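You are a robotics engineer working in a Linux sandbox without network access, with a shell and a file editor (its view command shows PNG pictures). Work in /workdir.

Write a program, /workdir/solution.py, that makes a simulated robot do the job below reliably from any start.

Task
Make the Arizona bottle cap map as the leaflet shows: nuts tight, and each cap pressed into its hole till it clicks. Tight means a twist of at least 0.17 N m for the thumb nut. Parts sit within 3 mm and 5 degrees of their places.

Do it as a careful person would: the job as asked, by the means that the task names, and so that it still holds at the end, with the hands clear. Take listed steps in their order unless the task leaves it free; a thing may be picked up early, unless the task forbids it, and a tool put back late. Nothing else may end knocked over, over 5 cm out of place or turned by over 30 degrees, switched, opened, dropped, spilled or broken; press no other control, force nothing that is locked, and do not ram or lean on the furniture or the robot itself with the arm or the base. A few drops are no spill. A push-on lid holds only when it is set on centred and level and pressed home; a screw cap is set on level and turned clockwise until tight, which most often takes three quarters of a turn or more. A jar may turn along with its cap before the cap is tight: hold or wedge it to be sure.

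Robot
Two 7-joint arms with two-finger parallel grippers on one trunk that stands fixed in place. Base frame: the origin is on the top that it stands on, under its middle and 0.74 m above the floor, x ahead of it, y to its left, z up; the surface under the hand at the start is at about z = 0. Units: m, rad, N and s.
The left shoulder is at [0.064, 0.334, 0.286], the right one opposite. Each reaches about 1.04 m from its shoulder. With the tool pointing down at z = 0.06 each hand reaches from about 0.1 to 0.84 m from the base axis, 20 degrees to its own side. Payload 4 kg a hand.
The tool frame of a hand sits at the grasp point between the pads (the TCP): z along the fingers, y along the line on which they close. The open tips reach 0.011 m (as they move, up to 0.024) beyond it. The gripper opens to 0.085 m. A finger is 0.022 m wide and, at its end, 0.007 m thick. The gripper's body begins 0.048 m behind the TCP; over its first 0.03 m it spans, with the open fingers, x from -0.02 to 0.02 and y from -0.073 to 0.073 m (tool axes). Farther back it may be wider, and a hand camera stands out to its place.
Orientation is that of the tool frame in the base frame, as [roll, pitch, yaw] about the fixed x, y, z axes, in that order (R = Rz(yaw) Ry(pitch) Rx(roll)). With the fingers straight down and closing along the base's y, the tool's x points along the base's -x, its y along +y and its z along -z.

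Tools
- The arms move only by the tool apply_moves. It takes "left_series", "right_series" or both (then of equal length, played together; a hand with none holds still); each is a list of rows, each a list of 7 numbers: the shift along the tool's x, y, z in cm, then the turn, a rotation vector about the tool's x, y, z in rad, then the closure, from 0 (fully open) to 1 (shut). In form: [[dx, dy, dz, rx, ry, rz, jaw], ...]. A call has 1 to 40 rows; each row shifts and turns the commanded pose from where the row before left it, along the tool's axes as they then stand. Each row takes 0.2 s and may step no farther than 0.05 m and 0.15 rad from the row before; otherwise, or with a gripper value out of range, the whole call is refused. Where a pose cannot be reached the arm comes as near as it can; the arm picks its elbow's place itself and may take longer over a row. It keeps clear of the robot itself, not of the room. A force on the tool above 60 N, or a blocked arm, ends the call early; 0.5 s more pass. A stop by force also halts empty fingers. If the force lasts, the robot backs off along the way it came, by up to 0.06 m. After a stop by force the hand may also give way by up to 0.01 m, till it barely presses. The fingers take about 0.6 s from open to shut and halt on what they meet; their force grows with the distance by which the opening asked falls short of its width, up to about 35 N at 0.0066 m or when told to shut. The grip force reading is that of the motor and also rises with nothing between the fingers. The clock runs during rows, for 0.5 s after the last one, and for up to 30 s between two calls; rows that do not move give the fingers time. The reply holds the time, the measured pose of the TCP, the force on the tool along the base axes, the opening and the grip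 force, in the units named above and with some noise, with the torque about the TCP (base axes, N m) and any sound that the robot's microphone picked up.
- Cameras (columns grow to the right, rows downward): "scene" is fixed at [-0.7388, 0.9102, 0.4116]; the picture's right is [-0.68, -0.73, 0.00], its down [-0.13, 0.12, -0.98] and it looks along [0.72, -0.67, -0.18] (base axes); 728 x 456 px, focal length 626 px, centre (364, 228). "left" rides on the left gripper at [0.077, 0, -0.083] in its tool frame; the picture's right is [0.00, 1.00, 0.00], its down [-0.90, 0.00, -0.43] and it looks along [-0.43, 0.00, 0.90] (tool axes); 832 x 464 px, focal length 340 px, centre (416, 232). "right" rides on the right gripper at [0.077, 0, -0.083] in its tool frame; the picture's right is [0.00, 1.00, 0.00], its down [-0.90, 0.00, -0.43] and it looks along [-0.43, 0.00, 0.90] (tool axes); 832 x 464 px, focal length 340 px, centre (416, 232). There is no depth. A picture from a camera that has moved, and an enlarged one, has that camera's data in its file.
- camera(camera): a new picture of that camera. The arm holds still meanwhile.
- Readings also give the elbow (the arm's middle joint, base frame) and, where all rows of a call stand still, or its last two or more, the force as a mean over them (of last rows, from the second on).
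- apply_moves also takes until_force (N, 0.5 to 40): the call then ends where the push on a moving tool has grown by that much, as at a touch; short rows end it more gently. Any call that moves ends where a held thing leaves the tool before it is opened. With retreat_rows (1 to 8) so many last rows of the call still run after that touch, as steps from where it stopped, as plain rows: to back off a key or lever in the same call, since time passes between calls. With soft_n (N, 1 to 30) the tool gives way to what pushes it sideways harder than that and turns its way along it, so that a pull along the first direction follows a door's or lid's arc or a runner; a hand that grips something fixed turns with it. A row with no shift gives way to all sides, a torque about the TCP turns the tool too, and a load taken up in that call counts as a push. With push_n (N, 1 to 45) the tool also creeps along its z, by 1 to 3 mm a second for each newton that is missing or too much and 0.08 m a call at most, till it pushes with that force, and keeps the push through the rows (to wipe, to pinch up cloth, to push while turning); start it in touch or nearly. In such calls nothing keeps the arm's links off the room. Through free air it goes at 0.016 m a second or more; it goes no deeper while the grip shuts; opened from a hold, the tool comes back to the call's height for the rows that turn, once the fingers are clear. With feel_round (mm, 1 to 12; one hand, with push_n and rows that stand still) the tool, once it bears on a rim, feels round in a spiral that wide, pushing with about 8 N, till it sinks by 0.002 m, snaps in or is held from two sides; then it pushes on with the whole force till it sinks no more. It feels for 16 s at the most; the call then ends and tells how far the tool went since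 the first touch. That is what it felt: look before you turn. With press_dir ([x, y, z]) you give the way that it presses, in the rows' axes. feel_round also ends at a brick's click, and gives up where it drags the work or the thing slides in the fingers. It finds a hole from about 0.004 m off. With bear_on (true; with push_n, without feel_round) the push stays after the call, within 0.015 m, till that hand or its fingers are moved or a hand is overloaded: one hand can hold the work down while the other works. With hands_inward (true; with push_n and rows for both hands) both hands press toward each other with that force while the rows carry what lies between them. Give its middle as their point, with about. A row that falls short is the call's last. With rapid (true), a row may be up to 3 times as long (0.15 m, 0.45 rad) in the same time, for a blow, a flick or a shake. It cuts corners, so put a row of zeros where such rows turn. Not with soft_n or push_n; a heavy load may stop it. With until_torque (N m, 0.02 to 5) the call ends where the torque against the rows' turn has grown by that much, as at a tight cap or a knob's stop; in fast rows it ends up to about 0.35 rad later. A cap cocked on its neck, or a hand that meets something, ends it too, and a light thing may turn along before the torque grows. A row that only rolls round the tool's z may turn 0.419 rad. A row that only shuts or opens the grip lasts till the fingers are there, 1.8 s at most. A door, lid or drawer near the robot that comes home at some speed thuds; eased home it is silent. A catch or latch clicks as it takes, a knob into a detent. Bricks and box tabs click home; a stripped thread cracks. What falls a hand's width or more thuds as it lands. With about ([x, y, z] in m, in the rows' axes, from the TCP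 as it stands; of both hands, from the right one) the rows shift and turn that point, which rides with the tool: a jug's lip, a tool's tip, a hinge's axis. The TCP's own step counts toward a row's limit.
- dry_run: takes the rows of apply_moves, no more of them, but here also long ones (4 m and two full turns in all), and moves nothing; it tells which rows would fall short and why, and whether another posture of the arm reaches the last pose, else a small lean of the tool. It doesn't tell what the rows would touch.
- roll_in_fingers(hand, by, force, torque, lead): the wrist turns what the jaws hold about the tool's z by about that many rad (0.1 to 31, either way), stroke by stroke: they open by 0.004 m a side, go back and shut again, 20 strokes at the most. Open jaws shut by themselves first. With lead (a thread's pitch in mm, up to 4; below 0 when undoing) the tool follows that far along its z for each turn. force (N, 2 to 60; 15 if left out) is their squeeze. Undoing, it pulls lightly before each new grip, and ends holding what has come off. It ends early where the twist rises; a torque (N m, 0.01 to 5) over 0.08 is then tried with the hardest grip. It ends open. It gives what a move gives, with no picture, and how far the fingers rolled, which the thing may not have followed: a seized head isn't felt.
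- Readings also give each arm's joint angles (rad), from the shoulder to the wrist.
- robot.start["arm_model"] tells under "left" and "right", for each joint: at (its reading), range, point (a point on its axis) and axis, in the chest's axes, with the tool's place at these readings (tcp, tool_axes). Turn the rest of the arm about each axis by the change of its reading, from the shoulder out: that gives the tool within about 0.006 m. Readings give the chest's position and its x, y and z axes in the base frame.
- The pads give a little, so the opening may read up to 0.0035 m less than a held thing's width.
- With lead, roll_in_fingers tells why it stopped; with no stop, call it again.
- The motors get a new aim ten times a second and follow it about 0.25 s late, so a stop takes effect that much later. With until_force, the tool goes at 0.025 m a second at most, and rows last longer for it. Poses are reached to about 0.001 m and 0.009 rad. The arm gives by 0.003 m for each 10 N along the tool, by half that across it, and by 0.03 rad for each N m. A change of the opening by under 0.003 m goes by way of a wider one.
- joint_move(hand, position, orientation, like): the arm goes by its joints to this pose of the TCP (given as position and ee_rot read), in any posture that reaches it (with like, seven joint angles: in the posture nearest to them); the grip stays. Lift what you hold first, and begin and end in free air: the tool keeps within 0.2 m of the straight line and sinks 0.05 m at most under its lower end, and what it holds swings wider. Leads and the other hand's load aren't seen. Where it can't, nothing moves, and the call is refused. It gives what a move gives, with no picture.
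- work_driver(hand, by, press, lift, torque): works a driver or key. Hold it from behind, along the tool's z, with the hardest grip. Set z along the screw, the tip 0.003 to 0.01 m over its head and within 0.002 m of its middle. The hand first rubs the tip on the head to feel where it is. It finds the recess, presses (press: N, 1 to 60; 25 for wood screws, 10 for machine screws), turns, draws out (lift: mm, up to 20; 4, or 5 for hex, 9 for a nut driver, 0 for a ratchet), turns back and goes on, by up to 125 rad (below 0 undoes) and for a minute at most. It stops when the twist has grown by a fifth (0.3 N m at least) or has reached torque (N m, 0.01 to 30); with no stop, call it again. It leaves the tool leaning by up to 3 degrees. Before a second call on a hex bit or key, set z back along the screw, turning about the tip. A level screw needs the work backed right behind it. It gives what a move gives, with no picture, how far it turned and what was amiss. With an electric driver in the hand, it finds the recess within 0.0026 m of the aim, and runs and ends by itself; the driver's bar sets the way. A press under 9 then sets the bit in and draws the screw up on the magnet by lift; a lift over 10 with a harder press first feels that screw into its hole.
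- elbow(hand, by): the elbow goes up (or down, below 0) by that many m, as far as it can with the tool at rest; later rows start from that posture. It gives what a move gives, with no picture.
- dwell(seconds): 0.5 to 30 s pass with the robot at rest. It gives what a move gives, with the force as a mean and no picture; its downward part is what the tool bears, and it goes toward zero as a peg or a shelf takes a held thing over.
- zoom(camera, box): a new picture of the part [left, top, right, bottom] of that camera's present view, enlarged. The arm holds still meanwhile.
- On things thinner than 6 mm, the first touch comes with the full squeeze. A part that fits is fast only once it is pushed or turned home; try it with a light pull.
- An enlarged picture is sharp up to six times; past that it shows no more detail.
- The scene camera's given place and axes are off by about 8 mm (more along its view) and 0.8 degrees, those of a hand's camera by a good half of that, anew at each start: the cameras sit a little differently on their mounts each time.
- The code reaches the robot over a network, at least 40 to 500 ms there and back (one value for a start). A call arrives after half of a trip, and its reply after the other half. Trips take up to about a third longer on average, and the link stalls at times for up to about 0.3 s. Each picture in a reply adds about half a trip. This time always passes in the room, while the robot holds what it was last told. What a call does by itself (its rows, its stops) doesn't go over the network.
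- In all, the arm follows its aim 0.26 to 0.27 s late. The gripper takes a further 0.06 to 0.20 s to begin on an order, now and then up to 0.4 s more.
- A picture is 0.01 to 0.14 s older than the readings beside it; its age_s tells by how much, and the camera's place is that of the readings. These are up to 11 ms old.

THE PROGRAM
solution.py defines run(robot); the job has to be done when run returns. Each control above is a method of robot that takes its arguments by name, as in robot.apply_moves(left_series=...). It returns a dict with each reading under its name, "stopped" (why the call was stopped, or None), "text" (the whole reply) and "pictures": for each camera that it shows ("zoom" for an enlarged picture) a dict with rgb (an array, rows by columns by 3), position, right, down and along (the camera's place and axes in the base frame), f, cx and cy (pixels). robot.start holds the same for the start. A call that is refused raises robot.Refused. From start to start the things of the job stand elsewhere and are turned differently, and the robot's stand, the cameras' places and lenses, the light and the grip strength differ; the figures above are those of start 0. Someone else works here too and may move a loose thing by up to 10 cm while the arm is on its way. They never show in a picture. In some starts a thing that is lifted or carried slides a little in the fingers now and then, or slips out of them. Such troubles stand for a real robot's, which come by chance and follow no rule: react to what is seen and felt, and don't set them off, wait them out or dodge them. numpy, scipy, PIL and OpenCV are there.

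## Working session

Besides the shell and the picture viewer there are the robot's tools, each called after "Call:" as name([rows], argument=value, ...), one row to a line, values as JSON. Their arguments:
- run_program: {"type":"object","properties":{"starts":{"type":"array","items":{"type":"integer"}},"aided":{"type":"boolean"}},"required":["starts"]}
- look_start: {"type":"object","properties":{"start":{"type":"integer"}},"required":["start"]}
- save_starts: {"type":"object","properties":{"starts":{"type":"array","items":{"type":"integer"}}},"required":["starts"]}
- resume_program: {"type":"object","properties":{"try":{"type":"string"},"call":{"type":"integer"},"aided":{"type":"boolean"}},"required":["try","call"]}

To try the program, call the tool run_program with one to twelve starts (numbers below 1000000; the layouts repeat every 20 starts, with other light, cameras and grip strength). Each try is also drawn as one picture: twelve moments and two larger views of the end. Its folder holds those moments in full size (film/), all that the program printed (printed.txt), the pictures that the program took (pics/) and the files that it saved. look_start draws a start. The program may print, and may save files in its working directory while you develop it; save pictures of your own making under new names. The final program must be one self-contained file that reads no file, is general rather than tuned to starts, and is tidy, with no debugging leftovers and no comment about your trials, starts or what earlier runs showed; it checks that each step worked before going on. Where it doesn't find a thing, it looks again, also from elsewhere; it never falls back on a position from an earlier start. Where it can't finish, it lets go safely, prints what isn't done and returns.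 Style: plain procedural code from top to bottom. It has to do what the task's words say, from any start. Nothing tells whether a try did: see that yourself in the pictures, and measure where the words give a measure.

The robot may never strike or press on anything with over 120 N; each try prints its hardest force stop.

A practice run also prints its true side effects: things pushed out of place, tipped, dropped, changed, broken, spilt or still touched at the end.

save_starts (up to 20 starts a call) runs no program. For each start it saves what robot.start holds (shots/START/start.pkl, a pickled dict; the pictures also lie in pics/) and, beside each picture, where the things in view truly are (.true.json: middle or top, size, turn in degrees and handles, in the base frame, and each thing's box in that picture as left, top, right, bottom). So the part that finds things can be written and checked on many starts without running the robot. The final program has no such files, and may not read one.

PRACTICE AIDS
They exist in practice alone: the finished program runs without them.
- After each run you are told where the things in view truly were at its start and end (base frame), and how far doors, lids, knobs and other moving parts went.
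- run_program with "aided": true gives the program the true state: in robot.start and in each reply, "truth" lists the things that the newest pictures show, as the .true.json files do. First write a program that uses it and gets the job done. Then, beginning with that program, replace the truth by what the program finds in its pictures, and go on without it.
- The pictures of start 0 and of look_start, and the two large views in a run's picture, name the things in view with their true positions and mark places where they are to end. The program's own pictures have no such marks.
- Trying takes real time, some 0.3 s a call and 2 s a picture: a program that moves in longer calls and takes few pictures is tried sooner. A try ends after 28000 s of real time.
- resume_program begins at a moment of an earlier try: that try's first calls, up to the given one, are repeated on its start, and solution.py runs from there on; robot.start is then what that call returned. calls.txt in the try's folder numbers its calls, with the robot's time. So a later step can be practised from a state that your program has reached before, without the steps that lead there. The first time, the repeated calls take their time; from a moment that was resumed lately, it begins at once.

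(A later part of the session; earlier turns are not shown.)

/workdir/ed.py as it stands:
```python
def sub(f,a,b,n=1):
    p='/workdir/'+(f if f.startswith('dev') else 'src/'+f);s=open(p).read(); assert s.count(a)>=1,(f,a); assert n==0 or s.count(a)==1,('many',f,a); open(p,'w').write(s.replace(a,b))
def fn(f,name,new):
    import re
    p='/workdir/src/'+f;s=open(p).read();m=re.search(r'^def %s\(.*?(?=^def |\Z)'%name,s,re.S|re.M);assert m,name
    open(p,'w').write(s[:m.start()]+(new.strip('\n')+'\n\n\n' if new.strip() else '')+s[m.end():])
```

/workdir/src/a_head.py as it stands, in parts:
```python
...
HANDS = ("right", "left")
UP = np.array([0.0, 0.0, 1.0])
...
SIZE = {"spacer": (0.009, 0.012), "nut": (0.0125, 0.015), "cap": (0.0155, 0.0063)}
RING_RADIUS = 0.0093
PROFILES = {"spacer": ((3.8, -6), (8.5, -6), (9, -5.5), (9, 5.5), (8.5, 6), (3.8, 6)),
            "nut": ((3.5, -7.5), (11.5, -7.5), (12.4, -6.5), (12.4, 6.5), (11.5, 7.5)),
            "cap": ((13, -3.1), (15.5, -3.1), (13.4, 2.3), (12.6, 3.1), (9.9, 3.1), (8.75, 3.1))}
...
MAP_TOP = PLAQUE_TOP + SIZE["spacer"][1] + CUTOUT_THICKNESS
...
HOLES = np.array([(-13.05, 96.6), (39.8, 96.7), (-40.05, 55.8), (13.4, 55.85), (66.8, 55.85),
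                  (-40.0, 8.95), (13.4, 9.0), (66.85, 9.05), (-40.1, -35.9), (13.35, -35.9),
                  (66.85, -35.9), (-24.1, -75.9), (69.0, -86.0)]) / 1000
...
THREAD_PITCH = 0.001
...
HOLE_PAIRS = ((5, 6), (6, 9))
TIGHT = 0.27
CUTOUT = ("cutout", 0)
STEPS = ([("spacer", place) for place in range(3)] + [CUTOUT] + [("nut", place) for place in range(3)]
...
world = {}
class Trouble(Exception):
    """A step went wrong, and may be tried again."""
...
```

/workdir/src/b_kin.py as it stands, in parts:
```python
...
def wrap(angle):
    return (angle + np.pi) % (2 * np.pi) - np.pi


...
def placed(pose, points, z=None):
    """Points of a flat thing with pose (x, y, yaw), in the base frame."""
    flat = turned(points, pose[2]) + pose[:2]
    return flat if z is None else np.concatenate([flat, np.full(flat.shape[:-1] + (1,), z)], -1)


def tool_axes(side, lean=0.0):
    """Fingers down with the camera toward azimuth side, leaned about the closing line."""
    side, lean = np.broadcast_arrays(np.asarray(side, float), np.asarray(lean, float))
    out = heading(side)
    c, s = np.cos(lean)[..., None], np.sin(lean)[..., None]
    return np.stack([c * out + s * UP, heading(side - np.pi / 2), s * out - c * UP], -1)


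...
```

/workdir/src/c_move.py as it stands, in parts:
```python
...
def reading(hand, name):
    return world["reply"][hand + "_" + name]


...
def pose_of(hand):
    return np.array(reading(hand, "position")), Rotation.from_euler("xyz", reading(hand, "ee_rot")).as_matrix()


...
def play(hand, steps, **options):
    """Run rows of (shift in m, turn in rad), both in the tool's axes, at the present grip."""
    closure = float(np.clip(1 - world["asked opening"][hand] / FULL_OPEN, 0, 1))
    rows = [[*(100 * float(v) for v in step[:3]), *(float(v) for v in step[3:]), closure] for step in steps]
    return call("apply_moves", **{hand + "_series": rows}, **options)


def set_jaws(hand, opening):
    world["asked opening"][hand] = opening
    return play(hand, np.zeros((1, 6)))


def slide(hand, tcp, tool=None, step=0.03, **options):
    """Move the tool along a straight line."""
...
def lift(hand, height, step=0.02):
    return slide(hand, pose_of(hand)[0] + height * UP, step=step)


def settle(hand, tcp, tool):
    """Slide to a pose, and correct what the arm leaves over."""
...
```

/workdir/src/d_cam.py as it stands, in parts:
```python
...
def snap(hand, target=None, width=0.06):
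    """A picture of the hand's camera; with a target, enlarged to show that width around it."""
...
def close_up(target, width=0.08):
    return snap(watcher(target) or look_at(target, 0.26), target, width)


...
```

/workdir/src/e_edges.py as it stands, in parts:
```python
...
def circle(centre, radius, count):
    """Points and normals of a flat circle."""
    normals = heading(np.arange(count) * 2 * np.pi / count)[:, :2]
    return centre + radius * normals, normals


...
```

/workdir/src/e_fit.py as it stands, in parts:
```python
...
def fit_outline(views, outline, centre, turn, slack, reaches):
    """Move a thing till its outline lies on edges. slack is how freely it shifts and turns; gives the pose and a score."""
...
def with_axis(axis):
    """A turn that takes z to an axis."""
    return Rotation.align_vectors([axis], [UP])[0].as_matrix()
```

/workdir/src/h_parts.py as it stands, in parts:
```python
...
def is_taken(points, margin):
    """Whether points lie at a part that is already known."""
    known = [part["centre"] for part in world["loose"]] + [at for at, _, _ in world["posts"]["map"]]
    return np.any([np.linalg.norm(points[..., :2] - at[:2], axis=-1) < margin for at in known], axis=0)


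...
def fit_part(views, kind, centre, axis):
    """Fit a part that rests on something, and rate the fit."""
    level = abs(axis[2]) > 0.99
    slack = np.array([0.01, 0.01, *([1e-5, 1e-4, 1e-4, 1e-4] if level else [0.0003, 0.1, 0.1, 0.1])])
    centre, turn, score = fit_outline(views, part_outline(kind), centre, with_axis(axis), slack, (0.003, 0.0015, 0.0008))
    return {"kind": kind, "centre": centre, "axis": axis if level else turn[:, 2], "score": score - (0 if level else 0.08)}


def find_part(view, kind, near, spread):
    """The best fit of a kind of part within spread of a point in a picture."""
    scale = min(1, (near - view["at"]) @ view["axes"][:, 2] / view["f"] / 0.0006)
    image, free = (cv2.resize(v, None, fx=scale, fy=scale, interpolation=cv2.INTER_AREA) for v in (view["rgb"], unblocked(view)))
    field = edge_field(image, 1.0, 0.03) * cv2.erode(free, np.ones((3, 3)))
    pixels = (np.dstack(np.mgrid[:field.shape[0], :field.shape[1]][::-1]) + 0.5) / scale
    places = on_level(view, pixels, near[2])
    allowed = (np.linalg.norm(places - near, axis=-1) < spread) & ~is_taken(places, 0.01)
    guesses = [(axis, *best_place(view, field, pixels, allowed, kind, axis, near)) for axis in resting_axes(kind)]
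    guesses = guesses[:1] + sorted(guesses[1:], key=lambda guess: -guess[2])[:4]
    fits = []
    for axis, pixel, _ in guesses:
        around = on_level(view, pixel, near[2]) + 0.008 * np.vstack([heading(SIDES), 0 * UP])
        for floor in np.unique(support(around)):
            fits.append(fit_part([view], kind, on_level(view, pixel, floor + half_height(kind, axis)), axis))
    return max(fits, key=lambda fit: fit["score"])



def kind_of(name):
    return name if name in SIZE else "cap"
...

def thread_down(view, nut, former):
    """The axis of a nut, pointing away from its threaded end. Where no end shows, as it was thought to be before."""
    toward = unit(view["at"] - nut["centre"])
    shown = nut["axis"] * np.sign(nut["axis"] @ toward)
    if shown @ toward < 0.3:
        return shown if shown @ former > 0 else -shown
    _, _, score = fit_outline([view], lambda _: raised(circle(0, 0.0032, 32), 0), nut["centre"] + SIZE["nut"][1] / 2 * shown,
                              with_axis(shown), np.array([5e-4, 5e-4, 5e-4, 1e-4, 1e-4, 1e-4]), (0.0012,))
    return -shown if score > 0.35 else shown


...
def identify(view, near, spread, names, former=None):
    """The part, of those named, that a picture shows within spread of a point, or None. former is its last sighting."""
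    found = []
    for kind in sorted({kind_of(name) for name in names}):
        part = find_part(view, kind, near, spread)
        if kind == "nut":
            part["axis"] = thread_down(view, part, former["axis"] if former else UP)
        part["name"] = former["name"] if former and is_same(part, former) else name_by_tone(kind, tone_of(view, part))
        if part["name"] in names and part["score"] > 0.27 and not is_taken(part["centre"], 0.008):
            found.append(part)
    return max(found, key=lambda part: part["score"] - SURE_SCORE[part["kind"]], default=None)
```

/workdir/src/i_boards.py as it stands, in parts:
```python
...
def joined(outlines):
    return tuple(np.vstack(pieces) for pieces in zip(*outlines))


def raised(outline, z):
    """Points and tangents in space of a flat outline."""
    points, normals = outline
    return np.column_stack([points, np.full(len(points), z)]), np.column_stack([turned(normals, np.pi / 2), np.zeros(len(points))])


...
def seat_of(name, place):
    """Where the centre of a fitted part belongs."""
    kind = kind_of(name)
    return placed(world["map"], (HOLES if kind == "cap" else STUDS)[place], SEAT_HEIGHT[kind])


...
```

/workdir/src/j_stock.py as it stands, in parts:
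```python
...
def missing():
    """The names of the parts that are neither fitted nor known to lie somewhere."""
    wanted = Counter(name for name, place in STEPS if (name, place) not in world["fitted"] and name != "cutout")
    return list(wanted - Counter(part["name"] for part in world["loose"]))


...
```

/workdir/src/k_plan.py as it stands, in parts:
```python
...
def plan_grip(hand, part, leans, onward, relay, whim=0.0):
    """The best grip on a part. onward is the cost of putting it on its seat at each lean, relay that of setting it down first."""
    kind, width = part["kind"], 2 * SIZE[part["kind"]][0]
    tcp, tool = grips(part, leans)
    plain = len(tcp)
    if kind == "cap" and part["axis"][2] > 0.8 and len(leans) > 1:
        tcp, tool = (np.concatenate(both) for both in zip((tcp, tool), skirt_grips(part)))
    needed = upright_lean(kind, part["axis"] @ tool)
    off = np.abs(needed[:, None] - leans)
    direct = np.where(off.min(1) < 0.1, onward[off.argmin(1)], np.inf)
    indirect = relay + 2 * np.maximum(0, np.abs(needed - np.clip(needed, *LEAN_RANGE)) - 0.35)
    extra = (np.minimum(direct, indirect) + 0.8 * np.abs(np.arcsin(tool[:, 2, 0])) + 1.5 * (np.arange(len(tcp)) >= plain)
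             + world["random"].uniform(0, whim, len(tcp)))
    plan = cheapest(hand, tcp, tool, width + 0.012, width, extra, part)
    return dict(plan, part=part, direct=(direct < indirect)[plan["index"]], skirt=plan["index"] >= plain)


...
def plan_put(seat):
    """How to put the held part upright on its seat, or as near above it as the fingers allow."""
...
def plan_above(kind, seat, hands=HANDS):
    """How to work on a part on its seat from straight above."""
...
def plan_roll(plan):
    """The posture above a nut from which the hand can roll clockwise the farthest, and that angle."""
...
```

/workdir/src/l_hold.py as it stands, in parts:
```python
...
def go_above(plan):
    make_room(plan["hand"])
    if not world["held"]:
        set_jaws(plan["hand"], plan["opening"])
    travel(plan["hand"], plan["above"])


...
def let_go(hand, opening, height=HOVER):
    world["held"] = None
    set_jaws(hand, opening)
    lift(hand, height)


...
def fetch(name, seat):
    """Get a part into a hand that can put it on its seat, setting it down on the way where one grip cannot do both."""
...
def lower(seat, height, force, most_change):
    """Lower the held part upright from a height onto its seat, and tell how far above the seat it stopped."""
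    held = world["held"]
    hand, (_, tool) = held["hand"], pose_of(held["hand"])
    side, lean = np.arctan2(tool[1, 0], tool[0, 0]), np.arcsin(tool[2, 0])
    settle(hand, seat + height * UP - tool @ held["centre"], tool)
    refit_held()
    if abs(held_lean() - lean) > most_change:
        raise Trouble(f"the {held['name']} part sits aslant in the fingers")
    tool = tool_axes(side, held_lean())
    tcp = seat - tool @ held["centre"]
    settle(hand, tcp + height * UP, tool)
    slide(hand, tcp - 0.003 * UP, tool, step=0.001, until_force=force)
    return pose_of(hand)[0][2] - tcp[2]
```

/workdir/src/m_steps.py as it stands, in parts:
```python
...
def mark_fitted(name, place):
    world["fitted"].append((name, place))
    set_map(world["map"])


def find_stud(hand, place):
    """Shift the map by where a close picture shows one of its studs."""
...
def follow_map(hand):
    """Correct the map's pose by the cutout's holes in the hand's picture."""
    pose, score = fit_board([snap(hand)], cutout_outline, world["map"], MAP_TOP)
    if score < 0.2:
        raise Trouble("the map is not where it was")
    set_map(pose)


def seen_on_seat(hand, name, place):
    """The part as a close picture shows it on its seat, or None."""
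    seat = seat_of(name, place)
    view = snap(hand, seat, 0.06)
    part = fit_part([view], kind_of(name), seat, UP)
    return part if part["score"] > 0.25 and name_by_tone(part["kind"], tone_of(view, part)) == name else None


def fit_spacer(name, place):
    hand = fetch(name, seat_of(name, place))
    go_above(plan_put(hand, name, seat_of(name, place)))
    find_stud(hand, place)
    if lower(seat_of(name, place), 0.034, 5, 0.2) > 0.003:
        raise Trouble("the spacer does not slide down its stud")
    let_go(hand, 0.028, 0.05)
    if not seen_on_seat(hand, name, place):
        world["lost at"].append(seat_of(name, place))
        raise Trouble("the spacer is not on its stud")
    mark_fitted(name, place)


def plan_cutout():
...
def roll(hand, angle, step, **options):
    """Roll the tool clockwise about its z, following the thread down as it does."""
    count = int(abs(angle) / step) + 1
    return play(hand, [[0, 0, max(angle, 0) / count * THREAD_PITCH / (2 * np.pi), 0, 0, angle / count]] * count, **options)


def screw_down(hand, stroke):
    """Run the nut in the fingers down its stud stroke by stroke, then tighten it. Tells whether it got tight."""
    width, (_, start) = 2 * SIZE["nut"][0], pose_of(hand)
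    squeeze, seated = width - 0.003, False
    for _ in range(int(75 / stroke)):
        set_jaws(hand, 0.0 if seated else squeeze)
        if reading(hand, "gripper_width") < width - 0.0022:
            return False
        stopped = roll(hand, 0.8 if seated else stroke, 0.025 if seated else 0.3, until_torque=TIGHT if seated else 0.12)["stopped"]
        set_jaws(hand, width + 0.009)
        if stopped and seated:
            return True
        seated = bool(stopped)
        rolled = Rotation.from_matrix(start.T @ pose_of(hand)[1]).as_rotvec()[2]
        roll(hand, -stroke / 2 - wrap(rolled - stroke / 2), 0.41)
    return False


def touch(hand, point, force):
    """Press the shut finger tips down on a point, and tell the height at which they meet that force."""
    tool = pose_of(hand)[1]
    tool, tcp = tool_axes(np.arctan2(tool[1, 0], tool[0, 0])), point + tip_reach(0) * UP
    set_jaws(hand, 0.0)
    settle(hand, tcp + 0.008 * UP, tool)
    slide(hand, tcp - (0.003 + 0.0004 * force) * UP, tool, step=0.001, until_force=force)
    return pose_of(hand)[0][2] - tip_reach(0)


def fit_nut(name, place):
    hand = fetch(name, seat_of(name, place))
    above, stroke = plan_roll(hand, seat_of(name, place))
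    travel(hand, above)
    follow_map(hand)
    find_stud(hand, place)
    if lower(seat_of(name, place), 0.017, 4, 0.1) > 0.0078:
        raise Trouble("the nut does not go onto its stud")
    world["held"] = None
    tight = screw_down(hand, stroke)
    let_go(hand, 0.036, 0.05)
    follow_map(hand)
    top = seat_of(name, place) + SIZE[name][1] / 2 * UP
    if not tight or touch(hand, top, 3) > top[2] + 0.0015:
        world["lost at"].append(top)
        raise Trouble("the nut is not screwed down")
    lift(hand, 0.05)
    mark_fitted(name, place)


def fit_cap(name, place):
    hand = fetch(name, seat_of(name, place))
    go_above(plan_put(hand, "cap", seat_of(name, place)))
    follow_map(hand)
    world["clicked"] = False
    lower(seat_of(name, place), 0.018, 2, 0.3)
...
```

```bash
cd /workdir && cat src/b_kin.py src/i_boards.py src/f_calib.py
```

```text
# ---------------------------------------------------------------- geometry

def unit(v):
    return v / np.maximum(np.linalg.norm(v, axis=-1, keepdims=True), 1e-12)


def wrap(angle):
    return (angle + np.pi) % (2 * np.pi) - np.pi


def heading(angle):
    angle = np.asarray(angle, float)
    return np.stack([np.cos(angle), np.sin(angle), np.zeros_like(angle)], -1)


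def turned(points, angle):
    c, s = np.cos(angle), np.sin(angle)
    return np.asarray(points) @ np.array([[c, s], [-s, c]])


def placed(pose, points, z=None):
    """Points of a flat thing with pose (x, y, yaw), in the base frame."""
    flat = turned(points, pose[2]) + pose[:2]
    return flat if z is None else np.concatenate([flat, np.full(flat.shape[:-1] + (1,), z)], -1)


def tool_axes(side, lean=0.0):
    """Fingers down with the camera toward azimuth side, leaned about the closing line."""
    side, lean = np.broadcast_arrays(np.asarray(side, float), np.asarray(lean, float))
    out = heading(side)
    c, s = np.cos(lean)[..., None], np.sin(lean)[..., None]
    return np.stack([c * out + s * UP, heading(side - np.pi / 2), s * out - c * UP], -1)


def tip_reach(opening):
    """How far the finger tips stand beyond the TCP."""
    return float(np.interp(opening, [0, 0.017, 0.026, 0.034, 0.051, 0.068, 0.085],
                           [0.0241, 0.0243, 0.0239, 0.0232, 0.0208, 0.0168, 0.0108]))


# ---------------------------------------------------------------- arm model

def forward(hand, joints):
    """Joint points, joint axes, TCP and tool axes for an array of postures."""
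    model = world["robot"].start["arm_model"][hand]
    joints = np.atleast_2d(joints)
    turn = np.tile(np.eye(3), (len(joints), 1, 1))
    shift = np.tile(np.array(world["robot"].start["chest position"], float), (len(joints), 1))
    points, axes = [], []
    for i in range(7):
        point, axis = np.array(model["point"][i]), unit(np.array(model["axis"][i]))
        points.append(turn @ point + shift)
        axes.append(turn @ axis)
        step = Rotation.from_rotvec(np.outer(joints[:, i] - model["at"][i], axis)).as_matrix()
        turn = turn @ step
        shift = points[-1] - turn @ point
    tool = Rotation.from_matrix(np.array(model["tool_axes"]).T).as_matrix()
    return np.stack(points, 1), np.stack(axes, 1), turn @ np.array(model["tcp"]) + shift, turn @ tool


def postures(hand, tcp, tool, swing):
    """Elbow-up postures for tool poses, with the third joint at swing, and how well each suits the arm."""
    points, axes, _, _ = forward(hand, np.zeros(7))
    reach = tcp - WRIST_LENGTH * tool[:, :, 2] - points[0, 1]
    ahead = np.cross(axes[0, 1], UP)
    joints = np.tile([0.0, 0.5, 0.0, 1.7, 0.0, 0.9, 0.0], (len(tcp), 1))
    joints[:, 0] = np.sign(axes[0, 0, 2]) * wrap(np.arctan2(reach[:, 1], reach[:, 0]) - np.arctan2(ahead[1], ahead[0]))
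    joints[:, 2] = swing
    _, axes, _, now = forward(hand, joints)
    roll = np.arctan2((tool[:, :, 0] * now[:, :, 1]).sum(1), (tool[:, :, 0] * now[:, :, 0]).sum(1))
    joints[:, 6] = roll * np.sign((axes[:, 6] * now[:, :, 2]).sum(1))
    free = [0, 1, 3, 4, 5, 6]
    for _ in range(22):
        points, axes, at, now = forward(hand, joints)
        error = np.hstack([tcp - at, 0.25 * Rotation.from_matrix(tool @ now.transpose(0, 2, 1)).as_rotvec()])
        slope = np.concatenate([np.cross(axes, at[:, None] - points), 0.25 * axes], 2)[:, free]
        step = np.linalg.solve(slope @ slope.transpose(0, 2, 1) + 1e-4 * np.eye(6), slope @ error[..., None])[..., 0]
        joints[:, free] += step / np.maximum(1, np.abs(step).max(1, keepdims=True) / 0.4)
    joints = wrap(joints)
    limits = np.array(world["robot"].start["arm_model"][hand]["range"])
    spare = np.minimum(joints - limits[:, 0], limits[:, 1] - joints) - [0.1, 0.1, 0.1, 0.05, 0.15, 0.08, 0.15]
    good = (np.linalg.norm(error, axis=1) < 0.001) & (spare.min(1) > 0) & (joints[:, 3] > 0.35)
    awkward = (np.maximum(0, 0.25 - spare).sum(1) * 2 + 2 * np.maximum(0, 0.5 - np.abs(joints[:, 5]))
               + np.maximum(0, 0.8 - joints[:, 3]) + 0.4 * np.abs(joints[:, 2]) + 0.15 * np.abs(joints[:, 4]))
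    return joints, np.where(good, awkward, np.inf)


def hand_balls(opening):
    """Balls (x, y, z, radius) in the tool frame that cover the hand above its finger pads."""
    balls = [(0, 0, z, 0.040) for z in (-0.115, -0.15, -0.19, -0.23)]
    balls += [(0, 0, -0.07, 0.028), (-0.036, 0, -0.092, 0.024), (-0.036, 0, -0.112, 0.024),
              (0.082, 0, -0.100, 0.022), (0.05, 0, -0.118, 0.012)]
    balls += [(0.058, y, -0.152, 0.024) for y in (-0.028, 0, 0.028)]
    knuckle = tip_reach(opening) - 0.048
    for sign in (-1, 1):
        balls += [(0, sign * (opening / 2 + 0.014), knuckle, 0.019),
                  (0, sign * (0.034 + opening / 4), knuckle - 0.024, 0.020),
                  (0, sign * (0.046 + opening / 8), knuckle - 0.048, 0.020)]
    return np.array(balls, float)


def finger_balls(opening):
    """Balls in the tool frame that cover the two fingers."""
    tip = tip_reach(opening)
    rows = [(0.0035, 0.0035, 0.0036), (0.006, 0.013, 0.006), (0.007, 0.026, 0.008)]
    return np.array([(x * (0.011 - radius), sign * (opening / 2 + out), tip - back, radius)
                     for sign in (-1, 1) for out, back, radius in rows for x in (-1, 0, 1)])


def carried(balls, tcp, tool):
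    """Centres of tool-frame balls for an array of tool poses."""
    return tcp[:, None] + balls[:, :3] @ tool.transpose(0, 2, 1)


def arm_balls(hand, joints):
    """Centres and radii of balls over the links from the upper arm to the wrist, with the tool pose."""
    points, _, tcp, tool = forward(hand, joints)
    shoulder, elbow, wrist = points[:, 1], points[:, 3], points[:, 5]
    centres = [shoulder + t * (elbow - shoulder) for t in (0.2, 0.4, 0.6, 0.8, 1)]
    centres += [elbow + t * (wrist - elbow) for t in (0.25, 0.5, 0.75, 1)] + [wrist + 0.045 * tool[:, :, 2]]
    radii = [0.062, 0.056, 0.056, 0.062, 0.072, 0.06, 0.05, 0.05, 0.058, 0.05]
    return np.stack(centres, 1), np.array(radii), tcp, tool


# ---------------------------------------------------------------- clearance

def from_segment(points, a, b):
    a, b = np.array(a, float), np.array(b, float)
    t = np.clip((points - a) @ (b - a) / ((b - a) @ (b - a)), 0, 1)
    return np.linalg.norm(points - a - t[..., None] * (b - a), axis=-1)


def outside(*gaps):
    gaps = np.stack(np.broadcast_arrays(*gaps))
    return np.linalg.norm(np.maximum(gaps, 0), axis=0) + np.minimum(gaps.max(0), 0)


def from_block(points, pose, half, top):
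    local = np.abs(turned(points[..., :2] - pose[:2], -pose[2])) - half
    return outside(local[..., 0], local[..., 1], points[..., 2] - top)


def from_post(points, at, radius, top):
    return outside(np.linalg.norm(points[..., :2] - at[:2], axis=-1) - radius, points[..., 2] - top)


def from_room(points):
    """Distance from the walls with their shelf and sill, the leaflet and the robot's mast."""
    x, y, z = points[..., 0], points[..., 1], points[..., 2]
    back, side = world["back wall"] - x, y - world["side wall"]
    foot, half = world["leaflet"]
    local = turned(points[..., :2] - foot[:2], -foot[2])
    face = (z * LEAFLET_LEAN - local[..., 0] * LEAFLET_HEIGHT) / np.hypot(LEAFLET_LEAN, LEAFLET_HEIGHT)
    wedge = np.maximum.reduce([face, z - LEAFLET_HEIGHT, local[..., 0] - LEAFLET_DEPTH])
    return np.minimum.reduce([
        back, side, outside(back - 0.225, 0.79 - z), outside(side - 0.04, 0.58 - back, 0.49 - z, z - 0.54),
        outside(wedge, np.abs(local[..., 1]) - half),
        from_segment(points, (-0.012, 0, 0.1), (-0.19, 0, 0.8)) - 0.024,
        from_block(points, np.array([-0.025, 0, 0]), np.array([0.1, 0.035]), 0.125),
        from_post(points, np.zeros(2), 0.05, 0.08)])


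def from_kit(points, but=None):
    """Distance from the table and what lies on it, leaving out one part."""
    gaps = [points[..., 2]]
    gaps += [from_block(points, *block) for block in world["blocks"].values()]
    gaps += [from_post(points, *post) for posts in world["posts"].values() for post in posts]
    for part in world["loose"]:
        if part is not but:
            radius, height = SIZE[part["kind"]]
            lying = np.sqrt(max(0, 1 - part["axis"][2] ** 2))
            top = part["centre"][2] + radius * lying + height / 2 * abs(part["axis"][2])
            gaps.append(from_post(points, part["centre"], radius + 0.003 * lying, top))
    return np.minimum.reduce(gaps)


def clearance(hand, joints, opening, other_joints):
    """For each posture, the least gap between the arm, fingers aside, and everything else."""
    links, link_radii, tcp, tool = arm_balls(hand, joints)
    balls = hand_balls(opening)
    centres = np.concatenate([links, carried(balls, tcp, tool)], 1)
    radii = np.concatenate([link_radii, balls[:, 3]])
    gaps = from_room(centres)
    gaps[:, len(link_radii):] = np.minimum(gaps[:, len(link_radii):], from_kit(centres[:, len(link_radii):]) + 0.006)
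    theirs, their_radii, their_tcp, their_tool = arm_balls(other_hand(hand), other_joints)
    their_hand = their_tcp[0] - np.outer([0.0, 0.08, 0.15, 0.22], their_tool[0, :, 2])
    for centre, radius in zip([*theirs[0], *their_hand], [*their_radii, 0.06, 0.1, 0.085, 0.045]):
        gaps = np.minimum(gaps, np.linalg.norm(centres - centre, axis=-1) - radius - 0.01)
    for name in HANDS:
        base = world["bases"][name]
        column = np.minimum(from_post(centres, base, 0.05, 0.28),
                            np.linalg.norm(centres - [*base, 0.285], axis=-1) - 0.075)
        first = 7 if name == hand else 0
        gaps[:, first:] = np.minimum(gaps, column)[:, first:]
    return (gaps - radii).min(1)


def finger_clearance(tcp, tool, balls, but=None):
    centres = carried(balls, tcp, tool)
    return (np.minimum(from_room(centres), from_kit(centres, but)) - balls[:, 3]).min(1)


# ---------------------------------------------------------------- the tray, the plaque and the cutout

def joined(outlines):
    return tuple(np.vstack(pieces) for pieces in zip(*outlines))


def raised(outline, z):
    """Points and tangents in space of a flat outline."""
    points, normals = outline
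    return np.column_stack([points, np.full(len(points), z)]), np.column_stack([turned(normals, np.pi / 2), np.zeros(len(points))])


def about_z(yaw):
    return Rotation.from_rotvec(yaw * UP).as_matrix()


def flat_pose(centre, turn):
    return np.array([*centre[:2], np.arctan2(turn[1, 0], turn[0, 0])])


def bare_stud(eye, place):
    """The outline of what shows of a stud, with its top as the origin."""
    covered = MAP_TOP if CUTOUT in world["fitted"] else PLAQUE_TOP + SIZE["spacer"][1] * (("spacer", place) in world["fitted"])
    return round_outline(eye, ((3, 1000 * (covered - STUD_TOP)), (3, -0.9), (2.1, 0)), 32)


def studs_outline(eye):
    tops = np.column_stack([STUDS, np.zeros(3)])
    outlines = [bare_stud(eye - top, place) for place, top in enumerate(tops)]
    return joined([(points + top, tangents) for (points, tangents), top in zip(outlines, tops)])


def plaque_outline(_):
    return raised(polygon(rectangle(PLAQUE_HALF) - MAP_ON_PLAQUE, 0.005), 0)


def cutout_outline(_):
    rims = [raised(circle(hole, radius, 24), z) for place, hole in enumerate(HOLES)
            for radius, z in HOLE_RIMS if (HOLE_COLOURS[place], place) not in world["fitted"] or z == 0]
    return joined([raised(polygon(OUTLINE, 0.005), 0), *rims])


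def fit_board(views, outline, pose, z, reaches=(0.006, 0.003, 0.0015, 0.0008)):
    """The pose (x, y, yaw) of a level board whose top is at z, and the score of the fit."""
    centre, turn, score = fit_outline(views, outline, np.append(pose[:2], z), about_z(pose[2]),
                                      np.array([0.01, 0.01, 1e-6, 1e-6, 1e-6, 0.1]), reaches)
    return flat_pose(centre, turn), score


def seat_of(name, place):
    """Where the centre of a fitted part belongs."""
    kind = kind_of(name)
    return placed(world["map"], (HOLES if kind == "cap" else STUDS)[place], SEAT_HEIGHT[kind])


def set_map(pose):
    """Put the plaque, with all that is fitted to it, at a pose."""
    world["map"] = pose
    world["blocks"]["plaque"] = (np.append(placed(pose, -MAP_ON_PLAQUE), pose[2]), PLAQUE_HALF, PLAQUE_TOP)
    world["posts"]["map"] = [(stud, 0.003, STUD_TOP) for stud in placed(pose, STUDS)]
    for name, place in world["fitted"]:
        if name == "cutout":
            world["blocks"]["cutout"] = (pose, CUTOUT_HALF, MAP_TOP)
        else:
            seat, (radius, height) = seat_of(name, place), SIZE[kind_of(name)]
            world["posts"]["map"].append((seat, radius, seat[2] + height / 2))


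def set_cutout(centre, turn):
    """Put the loose cutout, which may lie aslant, at a pose."""
    world["cutout"] = (centre, turn)
    world["blocks"]["cutout"] = (flat_pose(centre, turn), CUTOUT_HALF, centre[2] + np.abs(turn[2, :2]) @ CUTOUT_HALF)


def search_cutout(views, z):
    outline = joined([polygon(OUTLINE, 0.003), *(circle(hole, HOLE_RIMS[1][0], 16) for hole in HOLES)])
    return search_outline(views, outline, z - 0.002, *AREA, np.radians(np.arange(-180, 180, 2)))


def search_map(views):
    """The rough pose of the map: by the cutout once that is on, else by the plaque and its lettering."""
    if CUTOUT in world["fitted"]:
        return search_cutout(views, MAP_TOP)[0]
    pose, _ = search_outline(views, polygon(rectangle(PLAQUE_HALF), 0.003), PLAQUE_TOP, *AREA, np.radians(np.arange(-180, 0, 1.5)))
    letters = level_grid(*LETTERING, 0.002, 0)[..., :2]
    contrasts = []
    for sign in (1, -1):
        points = placed(pose, sign * letters, PLAQUE_TOP)
        seen = [np.log(sample(view, points) + 15)[..., 1].std() for view in views if in_sight(view, points).all()]
        contrasts.append(np.median(seen) if seen else 0.15)
    pose[2] += np.pi * np.argmax(contrasts)
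    return np.append(placed(pose, MAP_ON_PLAQUE), pose[2])


def measure_map():
    """Fit the map's pose from close by, and tell whether the fit is sound."""
    pose = world["map"]
    view = snap(look_at(np.append(pose[:2], PLAQUE_TOP), 0.27))
    if CUTOUT in world["fitted"]:
        pose, score = fit_board([view], cutout_outline, pose, MAP_TOP)
    else:
        pose, _ = fit_board([view], plaque_outline, pose, PLAQUE_TOP)
        views = [close_up(stud, 0.05) for stud in placed(pose, STUDS, STUD_TOP - 0.01)]
        pose, score = fit_board(views, studs_outline, pose, STUD_TOP, (0.003, 0.0015, 0.0008, 0.0005))
    if score > 0.25:
        set_map(pose)
    return score > 0.25


def locate_map():
    if not measure_map():
        set_map(search_map(overview()))
        if not measure_map():
            raise Trouble("the plaque cannot be made out")


def fit_cutout(view, centre, turn, reaches=(0.008, 0.004, 0.002, 0.001)):
    return fit_outline([view], cutout_outline, centre, turn, np.array([0.01, 0.01, 0.01, 0.1, 0.1, 0.1]), reaches)


def locate_cutout():
    """Find the loose cutout where it was last seen, or else anywhere."""
    for _ in range(3):
        centre, turn = world["cutout"]
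        view = snap(look_at(centre, 0.3))
        fits = [fit_cutout(view, centre, turn)]
        if fits[0][2] < 0.35:
            for z in (0.008, 0.025, 0.04, 0.055):
                pose, _ = search_cutout([view], z)
                fits.append(fit_cutout(view, np.append(pose[:2], z), about_z(pose[2]), (0.012, 0.008, 0.004, 0.002, 0.001)))
        centre, turn, score = max(fits, key=lambda fit: fit[2])
        if score > 0.35:
            return set_cutout(centre, turn)
        views = overview()
        pose, _, z = max(((*search_cutout(views, z), z) for z in (0.008, 0.025, 0.044)), key=lambda found: found[1])
        set_cutout(np.append(pose[:2], z), about_z(pose[2]))
    raise Missing("the cutout is nowhere to be seen")


# ---------------------------------------------------------------- calibration

def ring_centre(view, whiteness, centre):
    """The middle of the ring printed on a level cap, or None where no clean ring shows."""
    _, normals = circle(0, 1, 40)
    offsets = np.linspace(-0.0024, 0.0024, 25)
    basis = np.column_stack([normals, np.ones(len(normals))])
    for _ in range(3):
        flat = centre[:2] + normals[:, None] * (RING_RADIUS + offsets)[:, None]
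        across = sample(view, np.dstack([flat, np.full(flat.shape[:2], centre[2])]), whiteness)
        across = across - np.linspace(across[:, 0], across[:, -1], len(offsets)).T
        across *= np.sign(across.sum())
        weight = np.maximum(across - 0.3 * across.max(1, keepdims=True), 1e-9)
        found = weight @ offsets / weight.sum(1)
        change = np.linalg.lstsq(basis, found, rcond=None)[0]
        centre = centre + [change[0], change[1], 0]
    clean = np.std(found - basis @ change) < 0.0003 and abs(change[2]) < 0.0009
    return centre if clean and in_sight(view, centre + 0.011 * heading(SIDES)).all() else None


def rings_in(view):
    """The rings of the caps that stand on their pegs."""
    cell = 0.0008
    grid = level_grid((0.05, -0.6), (0.65, 0.15), cell, CAP_TOP_ON_PEG)
    whiteness = view["rgb"].min(-1)
    off = np.linalg.norm(np.mgrid[-14:15, -14:15], axis=0) * cell - RING_RADIUS
    kernel = (1 - (off / 0.001) ** 2) * np.exp(-(off / 0.001) ** 2 / 2)
    flat = sample(view, grid, whiteness)
    inside = (np.abs(off) < 0.0022).astype(np.float32)
    kernel = ((kernel - np.average(kernel, weights=inside)) * inside).astype(np.float32)
    mean, square = (cv2.filter2D(image, -1, inside / inside.sum()) for image in (flat, flat ** 2))
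    score = cv2.filter2D(flat, -1, kernel) / np.sqrt((np.abs(square - mean ** 2) + 4) * inside.sum() * (kernel ** 2).sum())
    found = [ring_centre(view, whiteness, grid[tuple(at)]) for at in peaks(np.abs(score), 18, 0.35)[:25]]
    return np.array([centre for centre in found if centre is not None]).reshape(-1, 3)


def fit_mount(hand, views):
    """Find how the camera sits on the hand, from the same rings seen from several sides."""
    for _ in range(2):
        places, seen = [], []
        for view in views:
            view.update(mounted(view["picture"], world["mount"][hand]))
            for centre in rings_in(view):
                known = [i for i, place in enumerate(places) if np.linalg.norm(place - centre) < 0.03]
                seen.append((view["picture"], known[0] if known else len(places), project(view, centre)))
                places += [] if known else [centre]

        def misses(x):
            cameras = {id(view["picture"]): mounted(view["picture"], x[:6]) for view in views}
            rings = np.column_stack([x[6:].reshape(-1, 2), np.full(len(places), CAP_TOP_ON_PEG)])
            return np.concatenate([project(cameras[id(picture)], rings[i]) - pixel for picture, i, pixel in seen]
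                                  + [x[:6] / [0.03, 0.03, 0.03, 0.06, 0.06, 0.06]])

        if len(seen) - len(places) < 8:
            return False
        fit = least_squares(misses, [*world["mount"][hand], *np.array(places)[:, :2].ravel()],
                            loss="soft_l1", f_scale=0.2, x_scale=0.001)
        world["mount"][hand] = fit.x[:6]
    for view in views:
        view.update(mounted(view["picture"], fit.x[:6]))
        view.pop("free", None)
    return np.median(np.abs(fit.fun)) < 0.3
```

```bash
cd /workdir && cat ed.py && cat > /tmp/ed1.py <<'EOF'
from ed import *
sub('src/h_parts.py','''    return max(fits, key=lambda fit: fit["score"])



def kind_of''','''    return max(fits, key=lambda fit: fit["score"])


def kind_of''')
sub('src/h_parts.py','''def thread_down(''','''def is_empty_hole(view, part):
    """Whether what looks like a cap is only a hole of the cutout: it lies at one and lacks the printed ring."""
    pose, _, top = world["blocks"]["cutout"]
    if part["kind"] != "cap" or np.linalg.norm(placed(pose, HOLES, top) - part["centre"], axis=1).min() > 0.012:
        return False
    ring = joined([raised(circle(0, radius, 32), SIZE["cap"][1] / 2) for radius, _ in PROFILES_RING])
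    return fit_outline([view], lambda _: ring, part["centre"], with_axis(part["axis"]), np.full(6, 5e-4), (0.001,))[2] < 0.4


def thread_down(''')
sub('src/h_parts.py','for radius, _ in PROFILES_RING]','for radius in RING_EDGES]')
sub('src/a_head.py','RING_RADIUS = 0.0093\n','RING_RADIUS = 0.0093\nRING_EDGES = (0.00875, 0.0099)\n')
sub('src/h_parts.py','''and not is_taken(part["centre"], 0.008):''','''and not is_taken(part["centre"], 0.008) and not is_empty_hole(view, part):''')
fn('src/m_steps.py','seen_on_seat','''def seen_on_seat(view, name, place):
    """The part as a close picture shows it level on its seat, or None. A nut may still be high on its stud."""
    seat = seat_of(name, place)
    heights = (0, 0.0035, 0.007) if name == "nut" else (0,)
    part = max((fit_part([view], kind_of(name), seat + height * UP, UP) for height in heights), key=lambda fit: fit["score"])
    near = np.linalg.norm((part["centre"] - seat)[:2]) < 0.005
    return part if near and part["score"] > 0.3 and not is_empty_hole(view, part) else None


def fell_on_seat(name, place):
    """A part that has gone astray, where it lies on its very seat, or None."""
    return seen_on_seat(close_up(seat_of(name, place), 0.06), name, place) if name in missing() else None
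''')
fn('src/m_steps.py','fit_spacer','''def fit_spacer(name, place):
    if not fell_on_seat(name, place):
        hand = fetch(name, seat_of(name, place))
        go_above(plan_put(seat_of(name, place)))
        find_stud(hand, place)
        if lower(seat_of(name, place), 0.034, 5, 0.2) > 0.003:
            raise Trouble("the spacer does not slide down its stud")
        let_go(hand, 0.028, 0.05)
        if not seen_on_seat(snap(hand, seat_of(name, place)), name, place):
            world["lost at"].append(seat_of(name, place))
            raise Trouble("the spacer is not on its stud")
    mark_fitted(name, place)
''')
fn('src/m_steps.py','roll','''def roll(hand, angle, step, sink, **options):
    """Roll the tool clockwise about its z, sinking as it does."""
    count = int(abs(angle) / step) + 1
    return play(hand, [[0, 0, sink / count, 0, 0, angle / count]] * count, **options)
''')
fn('src/m_steps.py','screw_down','''def screw_down(hand, stroke):
    """Run the nut between the fingers down its stud stroke by stroke, then tighten it. Tells whether it got tight."""
    width, (_, start) = 2 * SIZE["nut"][0], pose_of(hand)
    seated = False
    for _ in range(int(75 / stroke)):
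        set_jaws(hand, 0.0 if seated else width - 0.003)
        if reading(hand, "gripper_width") < width - 0.0022:
            return False
        angle, step, torque = (0.8, 0.025, TIGHT) if seated else (stroke, 0.3, 0.12)
        stopped = roll(hand, angle, step, angle * THREAD_PITCH / (2 * np.pi), until_torque=torque)["stopped"]
        set_jaws(hand, width + 0.009)
        if stopped and seated:
            return True
        seated = bool(stopped)
        tcp, tool = pose_of(hand)
        rolled = Rotation.from_matrix(start.T @ tool).as_rotvec()[2]
        roll(hand, -stroke / 2 - wrap(rolled - stroke / 2), 0.41, tcp[2] - NUT_GRIP_HEIGHT)
    return False
''')
sub('src/a_head.py','TIGHT = 0.27\n','NUT_GRIP_HEIGHT = MAP_TOP + 0.0285\nTIGHT = 0.27\n')
fn('src/m_steps.py','fit_nut','''def fit_nut(name, place):
    on_stud = fell_on_seat(name, place)
    plan = plan_above(name, seat_of(name, place), HANDS if on_stud else [fetch(name, seat_of(name, place))])
    hand, (above, stroke) = plan["hand"], plan_roll(plan)
    go_above(dict(plan, above=above))
    follow_map(hand)
    if on_stud:
        tcp, tool = np.append(seat_of(name, place)[:2], NUT_GRIP_HEIGHT), tool_axes(side_of(pose_of(hand)[1]))
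        settle(hand, tcp + 0.025 * UP, tool)
        slide(hand, tcp, tool, step=0.003, until_force=4)
    else:
        find_stud(hand, place)
        if lower(seat_of(name, place), 0.017, 4, 0.1) > 0.0078:
            raise Trouble("the nut does not go onto its stud")
    world["held"] = None
    world["lost at"].append(seat_of(name, place))
    tight = screw_down(hand, stroke)
    let_go(hand, 0.036, 0.05)
    follow_map(hand)
    top = seat_of(name, place) + SIZE[name][1] / 2 * UP
    if not tight or abs(touch(hand, top, 3) - top[2]) > 0.0015:
        raise Trouble("the nut is not screwed down")
    lift(hand, 0.05)
    mark_fitted(name, place)
''')
sub('src/m_steps.py','''    tool = pose_of(hand)[1]
    tool, tcp = tool_axes(np.arctan2(tool[1, 0], tool[0, 0])), point + tip_reach(0) * UP
''','''    tool, tcp = tool_axes(side_of(pose_of(hand)[1])), point + tip_reach(0) * UP
''')
sub('src/b_kin.py','''def tip_reach(''','''def side_of(tool):
    return np.arctan2(tool[1, 0], tool[0, 0])


def lean_of(tool):
    return np.arcsin(tool[..., 2, 0])


def tip_reach(''')
sub('src/l_hold.py','side, lean = np.arctan2(tool[1, 0], tool[0, 0]), np.arcsin(tool[2, 0])','side, lean = side_of(tool), lean_of(tool)')
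sub('src/k_plan.py','np.abs(np.arcsin(tool[:, 2, 0]))','np.abs(lean_of(tool))')
fn('src/m_steps.py','fit_cap','''def press_home(hand, cap, place):
    """Press a cap into its hole till it clicks, first drawing it there if it lies on the hole's edge."""
    top = seat_of("cap", place) + SIZE["cap"][1] / 2 * UP
    off = (cap["centre"] - top) * [1, 1, 0]
    if np.linalg.norm(off) > 0.0018:
        touch(hand, top + off + 0.001 * UP, 2)
        slide(hand, pose_of(hand)[0] - off, step=0.001)
        lift(hand, 0.008)
    for force in (18, 30):
        height = touch(hand, top, force)
        if world["clicked"]:
            break
    lift(hand, 0.05)
    if not world["clicked"]:
        raise Trouble(f"the cap has not clicked; its top is {1000 * (height - top[2]):.1f} mm high")


def fit_cap(name, place):
    cap, hand = fell_on_seat(name, place), None
    if not cap:
        hand = fetch(name, seat_of(name, place))
        go_above(plan_put(seat_of(name, place)))
        follow_map(hand)
        world["clicked"] = False
        lower(seat_of(name, place), 0.018, 2, 0.3)
        world["lost at"].append(seat_of(name, place))
        let_go(hand, 0.038, 0.035)
    if hand is None or abs(lean_of(pose_of(hand)[1])) > 0.1:
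        plan = plan_above("cap", seat_of(name, place))
        hand = plan["hand"]
        go_above(plan)
        follow_map(hand)
    cap = seen_on_seat(snap(hand, seat_of(name, place)), name, place)
    if not cap:
        raise Trouble("the cap does not lie in its hole")
    press_home(hand, cap, place)
    mark_fitted(name, place)
''')
sub('src/m_steps.py','''    world["fitted"].append((name, place))
''','''    world["fitted"].append((name, place))
    world.update({"clicked": False, "lost at": world["lost at"] if missing() else []})
''')
sub('src/m_steps.py','''    cap, hand = fell_on_seat(name, place), None
    if not cap:
''','''    hand = None
    if not fell_on_seat(name, place):
''')
EOF
PYTHONPATH=. python3 /tmp/ed1.py && ./mk.sh && python3 und.py; grep -n "def circle" -A8 src/e_edges.py; grep -n "def in_sight" -B22 -A8 src/e_edges.py
```

```text
def sub(f,a,b,n=1):
    p='/workdir/'+(f if f.startswith('dev') else 'src/'+f);s=open(p).read(); assert s.count(a)>=1,(f,a); assert n==0 or s.count(a)==1,('many',f,a); open(p,'w').write(s.replace(a,b))
def fn(f,name,new):
    import re
    p='/workdir/src/'+f;s=open(p).read();m=re.search(r'^def %s\(.*?(?=^def |\Z)'%name,s,re.S|re.M);assert m,name
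    open(p,'w').write(s[:m.start()]+(new.strip('\n')+'\n\n\n' if new.strip() else '')+s[m.end():])
60:def circle(centre, radius, count):
61-    """Points and normals of a flat circle."""
62-    normals = heading(np.arange(count) * 2 * np.pi / count)[:, :2]
63-    return centre + radius * normals, normals
64-
65-
66-def polygon(corners, spacing):
67-    """Points and normals along a flat, closed outline."""
68-    points, normals = [], []
4-    pixels = (project(view, points) - 0.5).astype(np.float32)
5-    return cv2.remap(view["rgb"] if image is None else image, pixels[..., 0], pixels[..., 1], cv2.INTER_LINEAR)
6-
7-
8-def unblocked(view):
9-    """A mask of the pixels that the camera's own hand does not cover."""
10-    if "free" not in view:
11-        free = np.ones(view["rgb"].shape[:2], np.float32)
12-        tcp, tool = tool_of(view["picture"])
13-        tip, half = tip_reach(view["opening"]), view["opening"] / 2
14-        for sign in (-1, 1):
15-            pad = [(x, sign * (half + y), tip + z) for x in (-0.012, 0.012)
16-                   for y, z in ((-0.0007, 0.001), (0.008, 0.001), (0.016, -0.007), (-0.0007, -0.04), (0.02, -0.04))]
17-            links = [(x, sign * y, z) for x in (-0.02, 0.02)
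18-                     for y, z in ((half, tip - 0.038), (half + 0.03, tip - 0.034), (0.075, -0.05), (0.0, -0.05))]
19-            for corners in (pad, links):
20-                outline = project(view, tcp + np.array(corners) @ tool.T).clip(-9000, 9000).astype(np.int32)
21-                cv2.fillConvexPoly(free, cv2.convexHull(outline), 0)
22-        view["free"] = cv2.erode(free, np.ones((5, 5)), borderValue=0)
23-    return view["free"]
24-
25-
26:def in_sight(view, points):
27-    shape = np.shape(points)[:-1]
28-    return sample(view, np.reshape(points, (-1, shape[-1] if shape else 1, 3)), unblocked(view)).reshape(shape) > 0.99
29-
30-
31-def level_grid(low, high, cell, z):
32-    """Points of a level plane, with x along the rows and y along the columns."""
33-    x, y = np.meshgrid(*map(np.arange, low, high, np.broadcast_to(cell, 2)), indexing="ij")
34-    return np.stack([x, y, np.full_like(x, z)], -1)Traceback (most recent call last):
  File "/tmp/ed1.py", line 2, in <module>
    sub('src/h_parts.py','''    return max(fits, key=lambda fit: fit["score"])
    ~~~^^^^^^^^^^^^^^^^^^^^^^^^^^^^^^^^^^^^^^^^^^^^^^^^^^^^^^^^^^^^^^^^^^^^^^^
    
    
    ...<4 lines>...
    
    
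    def kind_of''')
    ^^^^^^^^^^^^^^^
  File "/workdir/ed.py", line 2, in sub
    p='/workdir/'+(f if f.startswith('dev') else 'src/'+f);s=open(p).read(); assert s.count(a)>=1,(f,a); assert n==0 or s.count(a)==1,('many',f,a); open(p,'w').write(s.replace(a,b))
                                                             ~~~~^^^
FileNotFoundError: [Errno 2] No such file or directory: '/workdir/src/src/h_parts.py'
```

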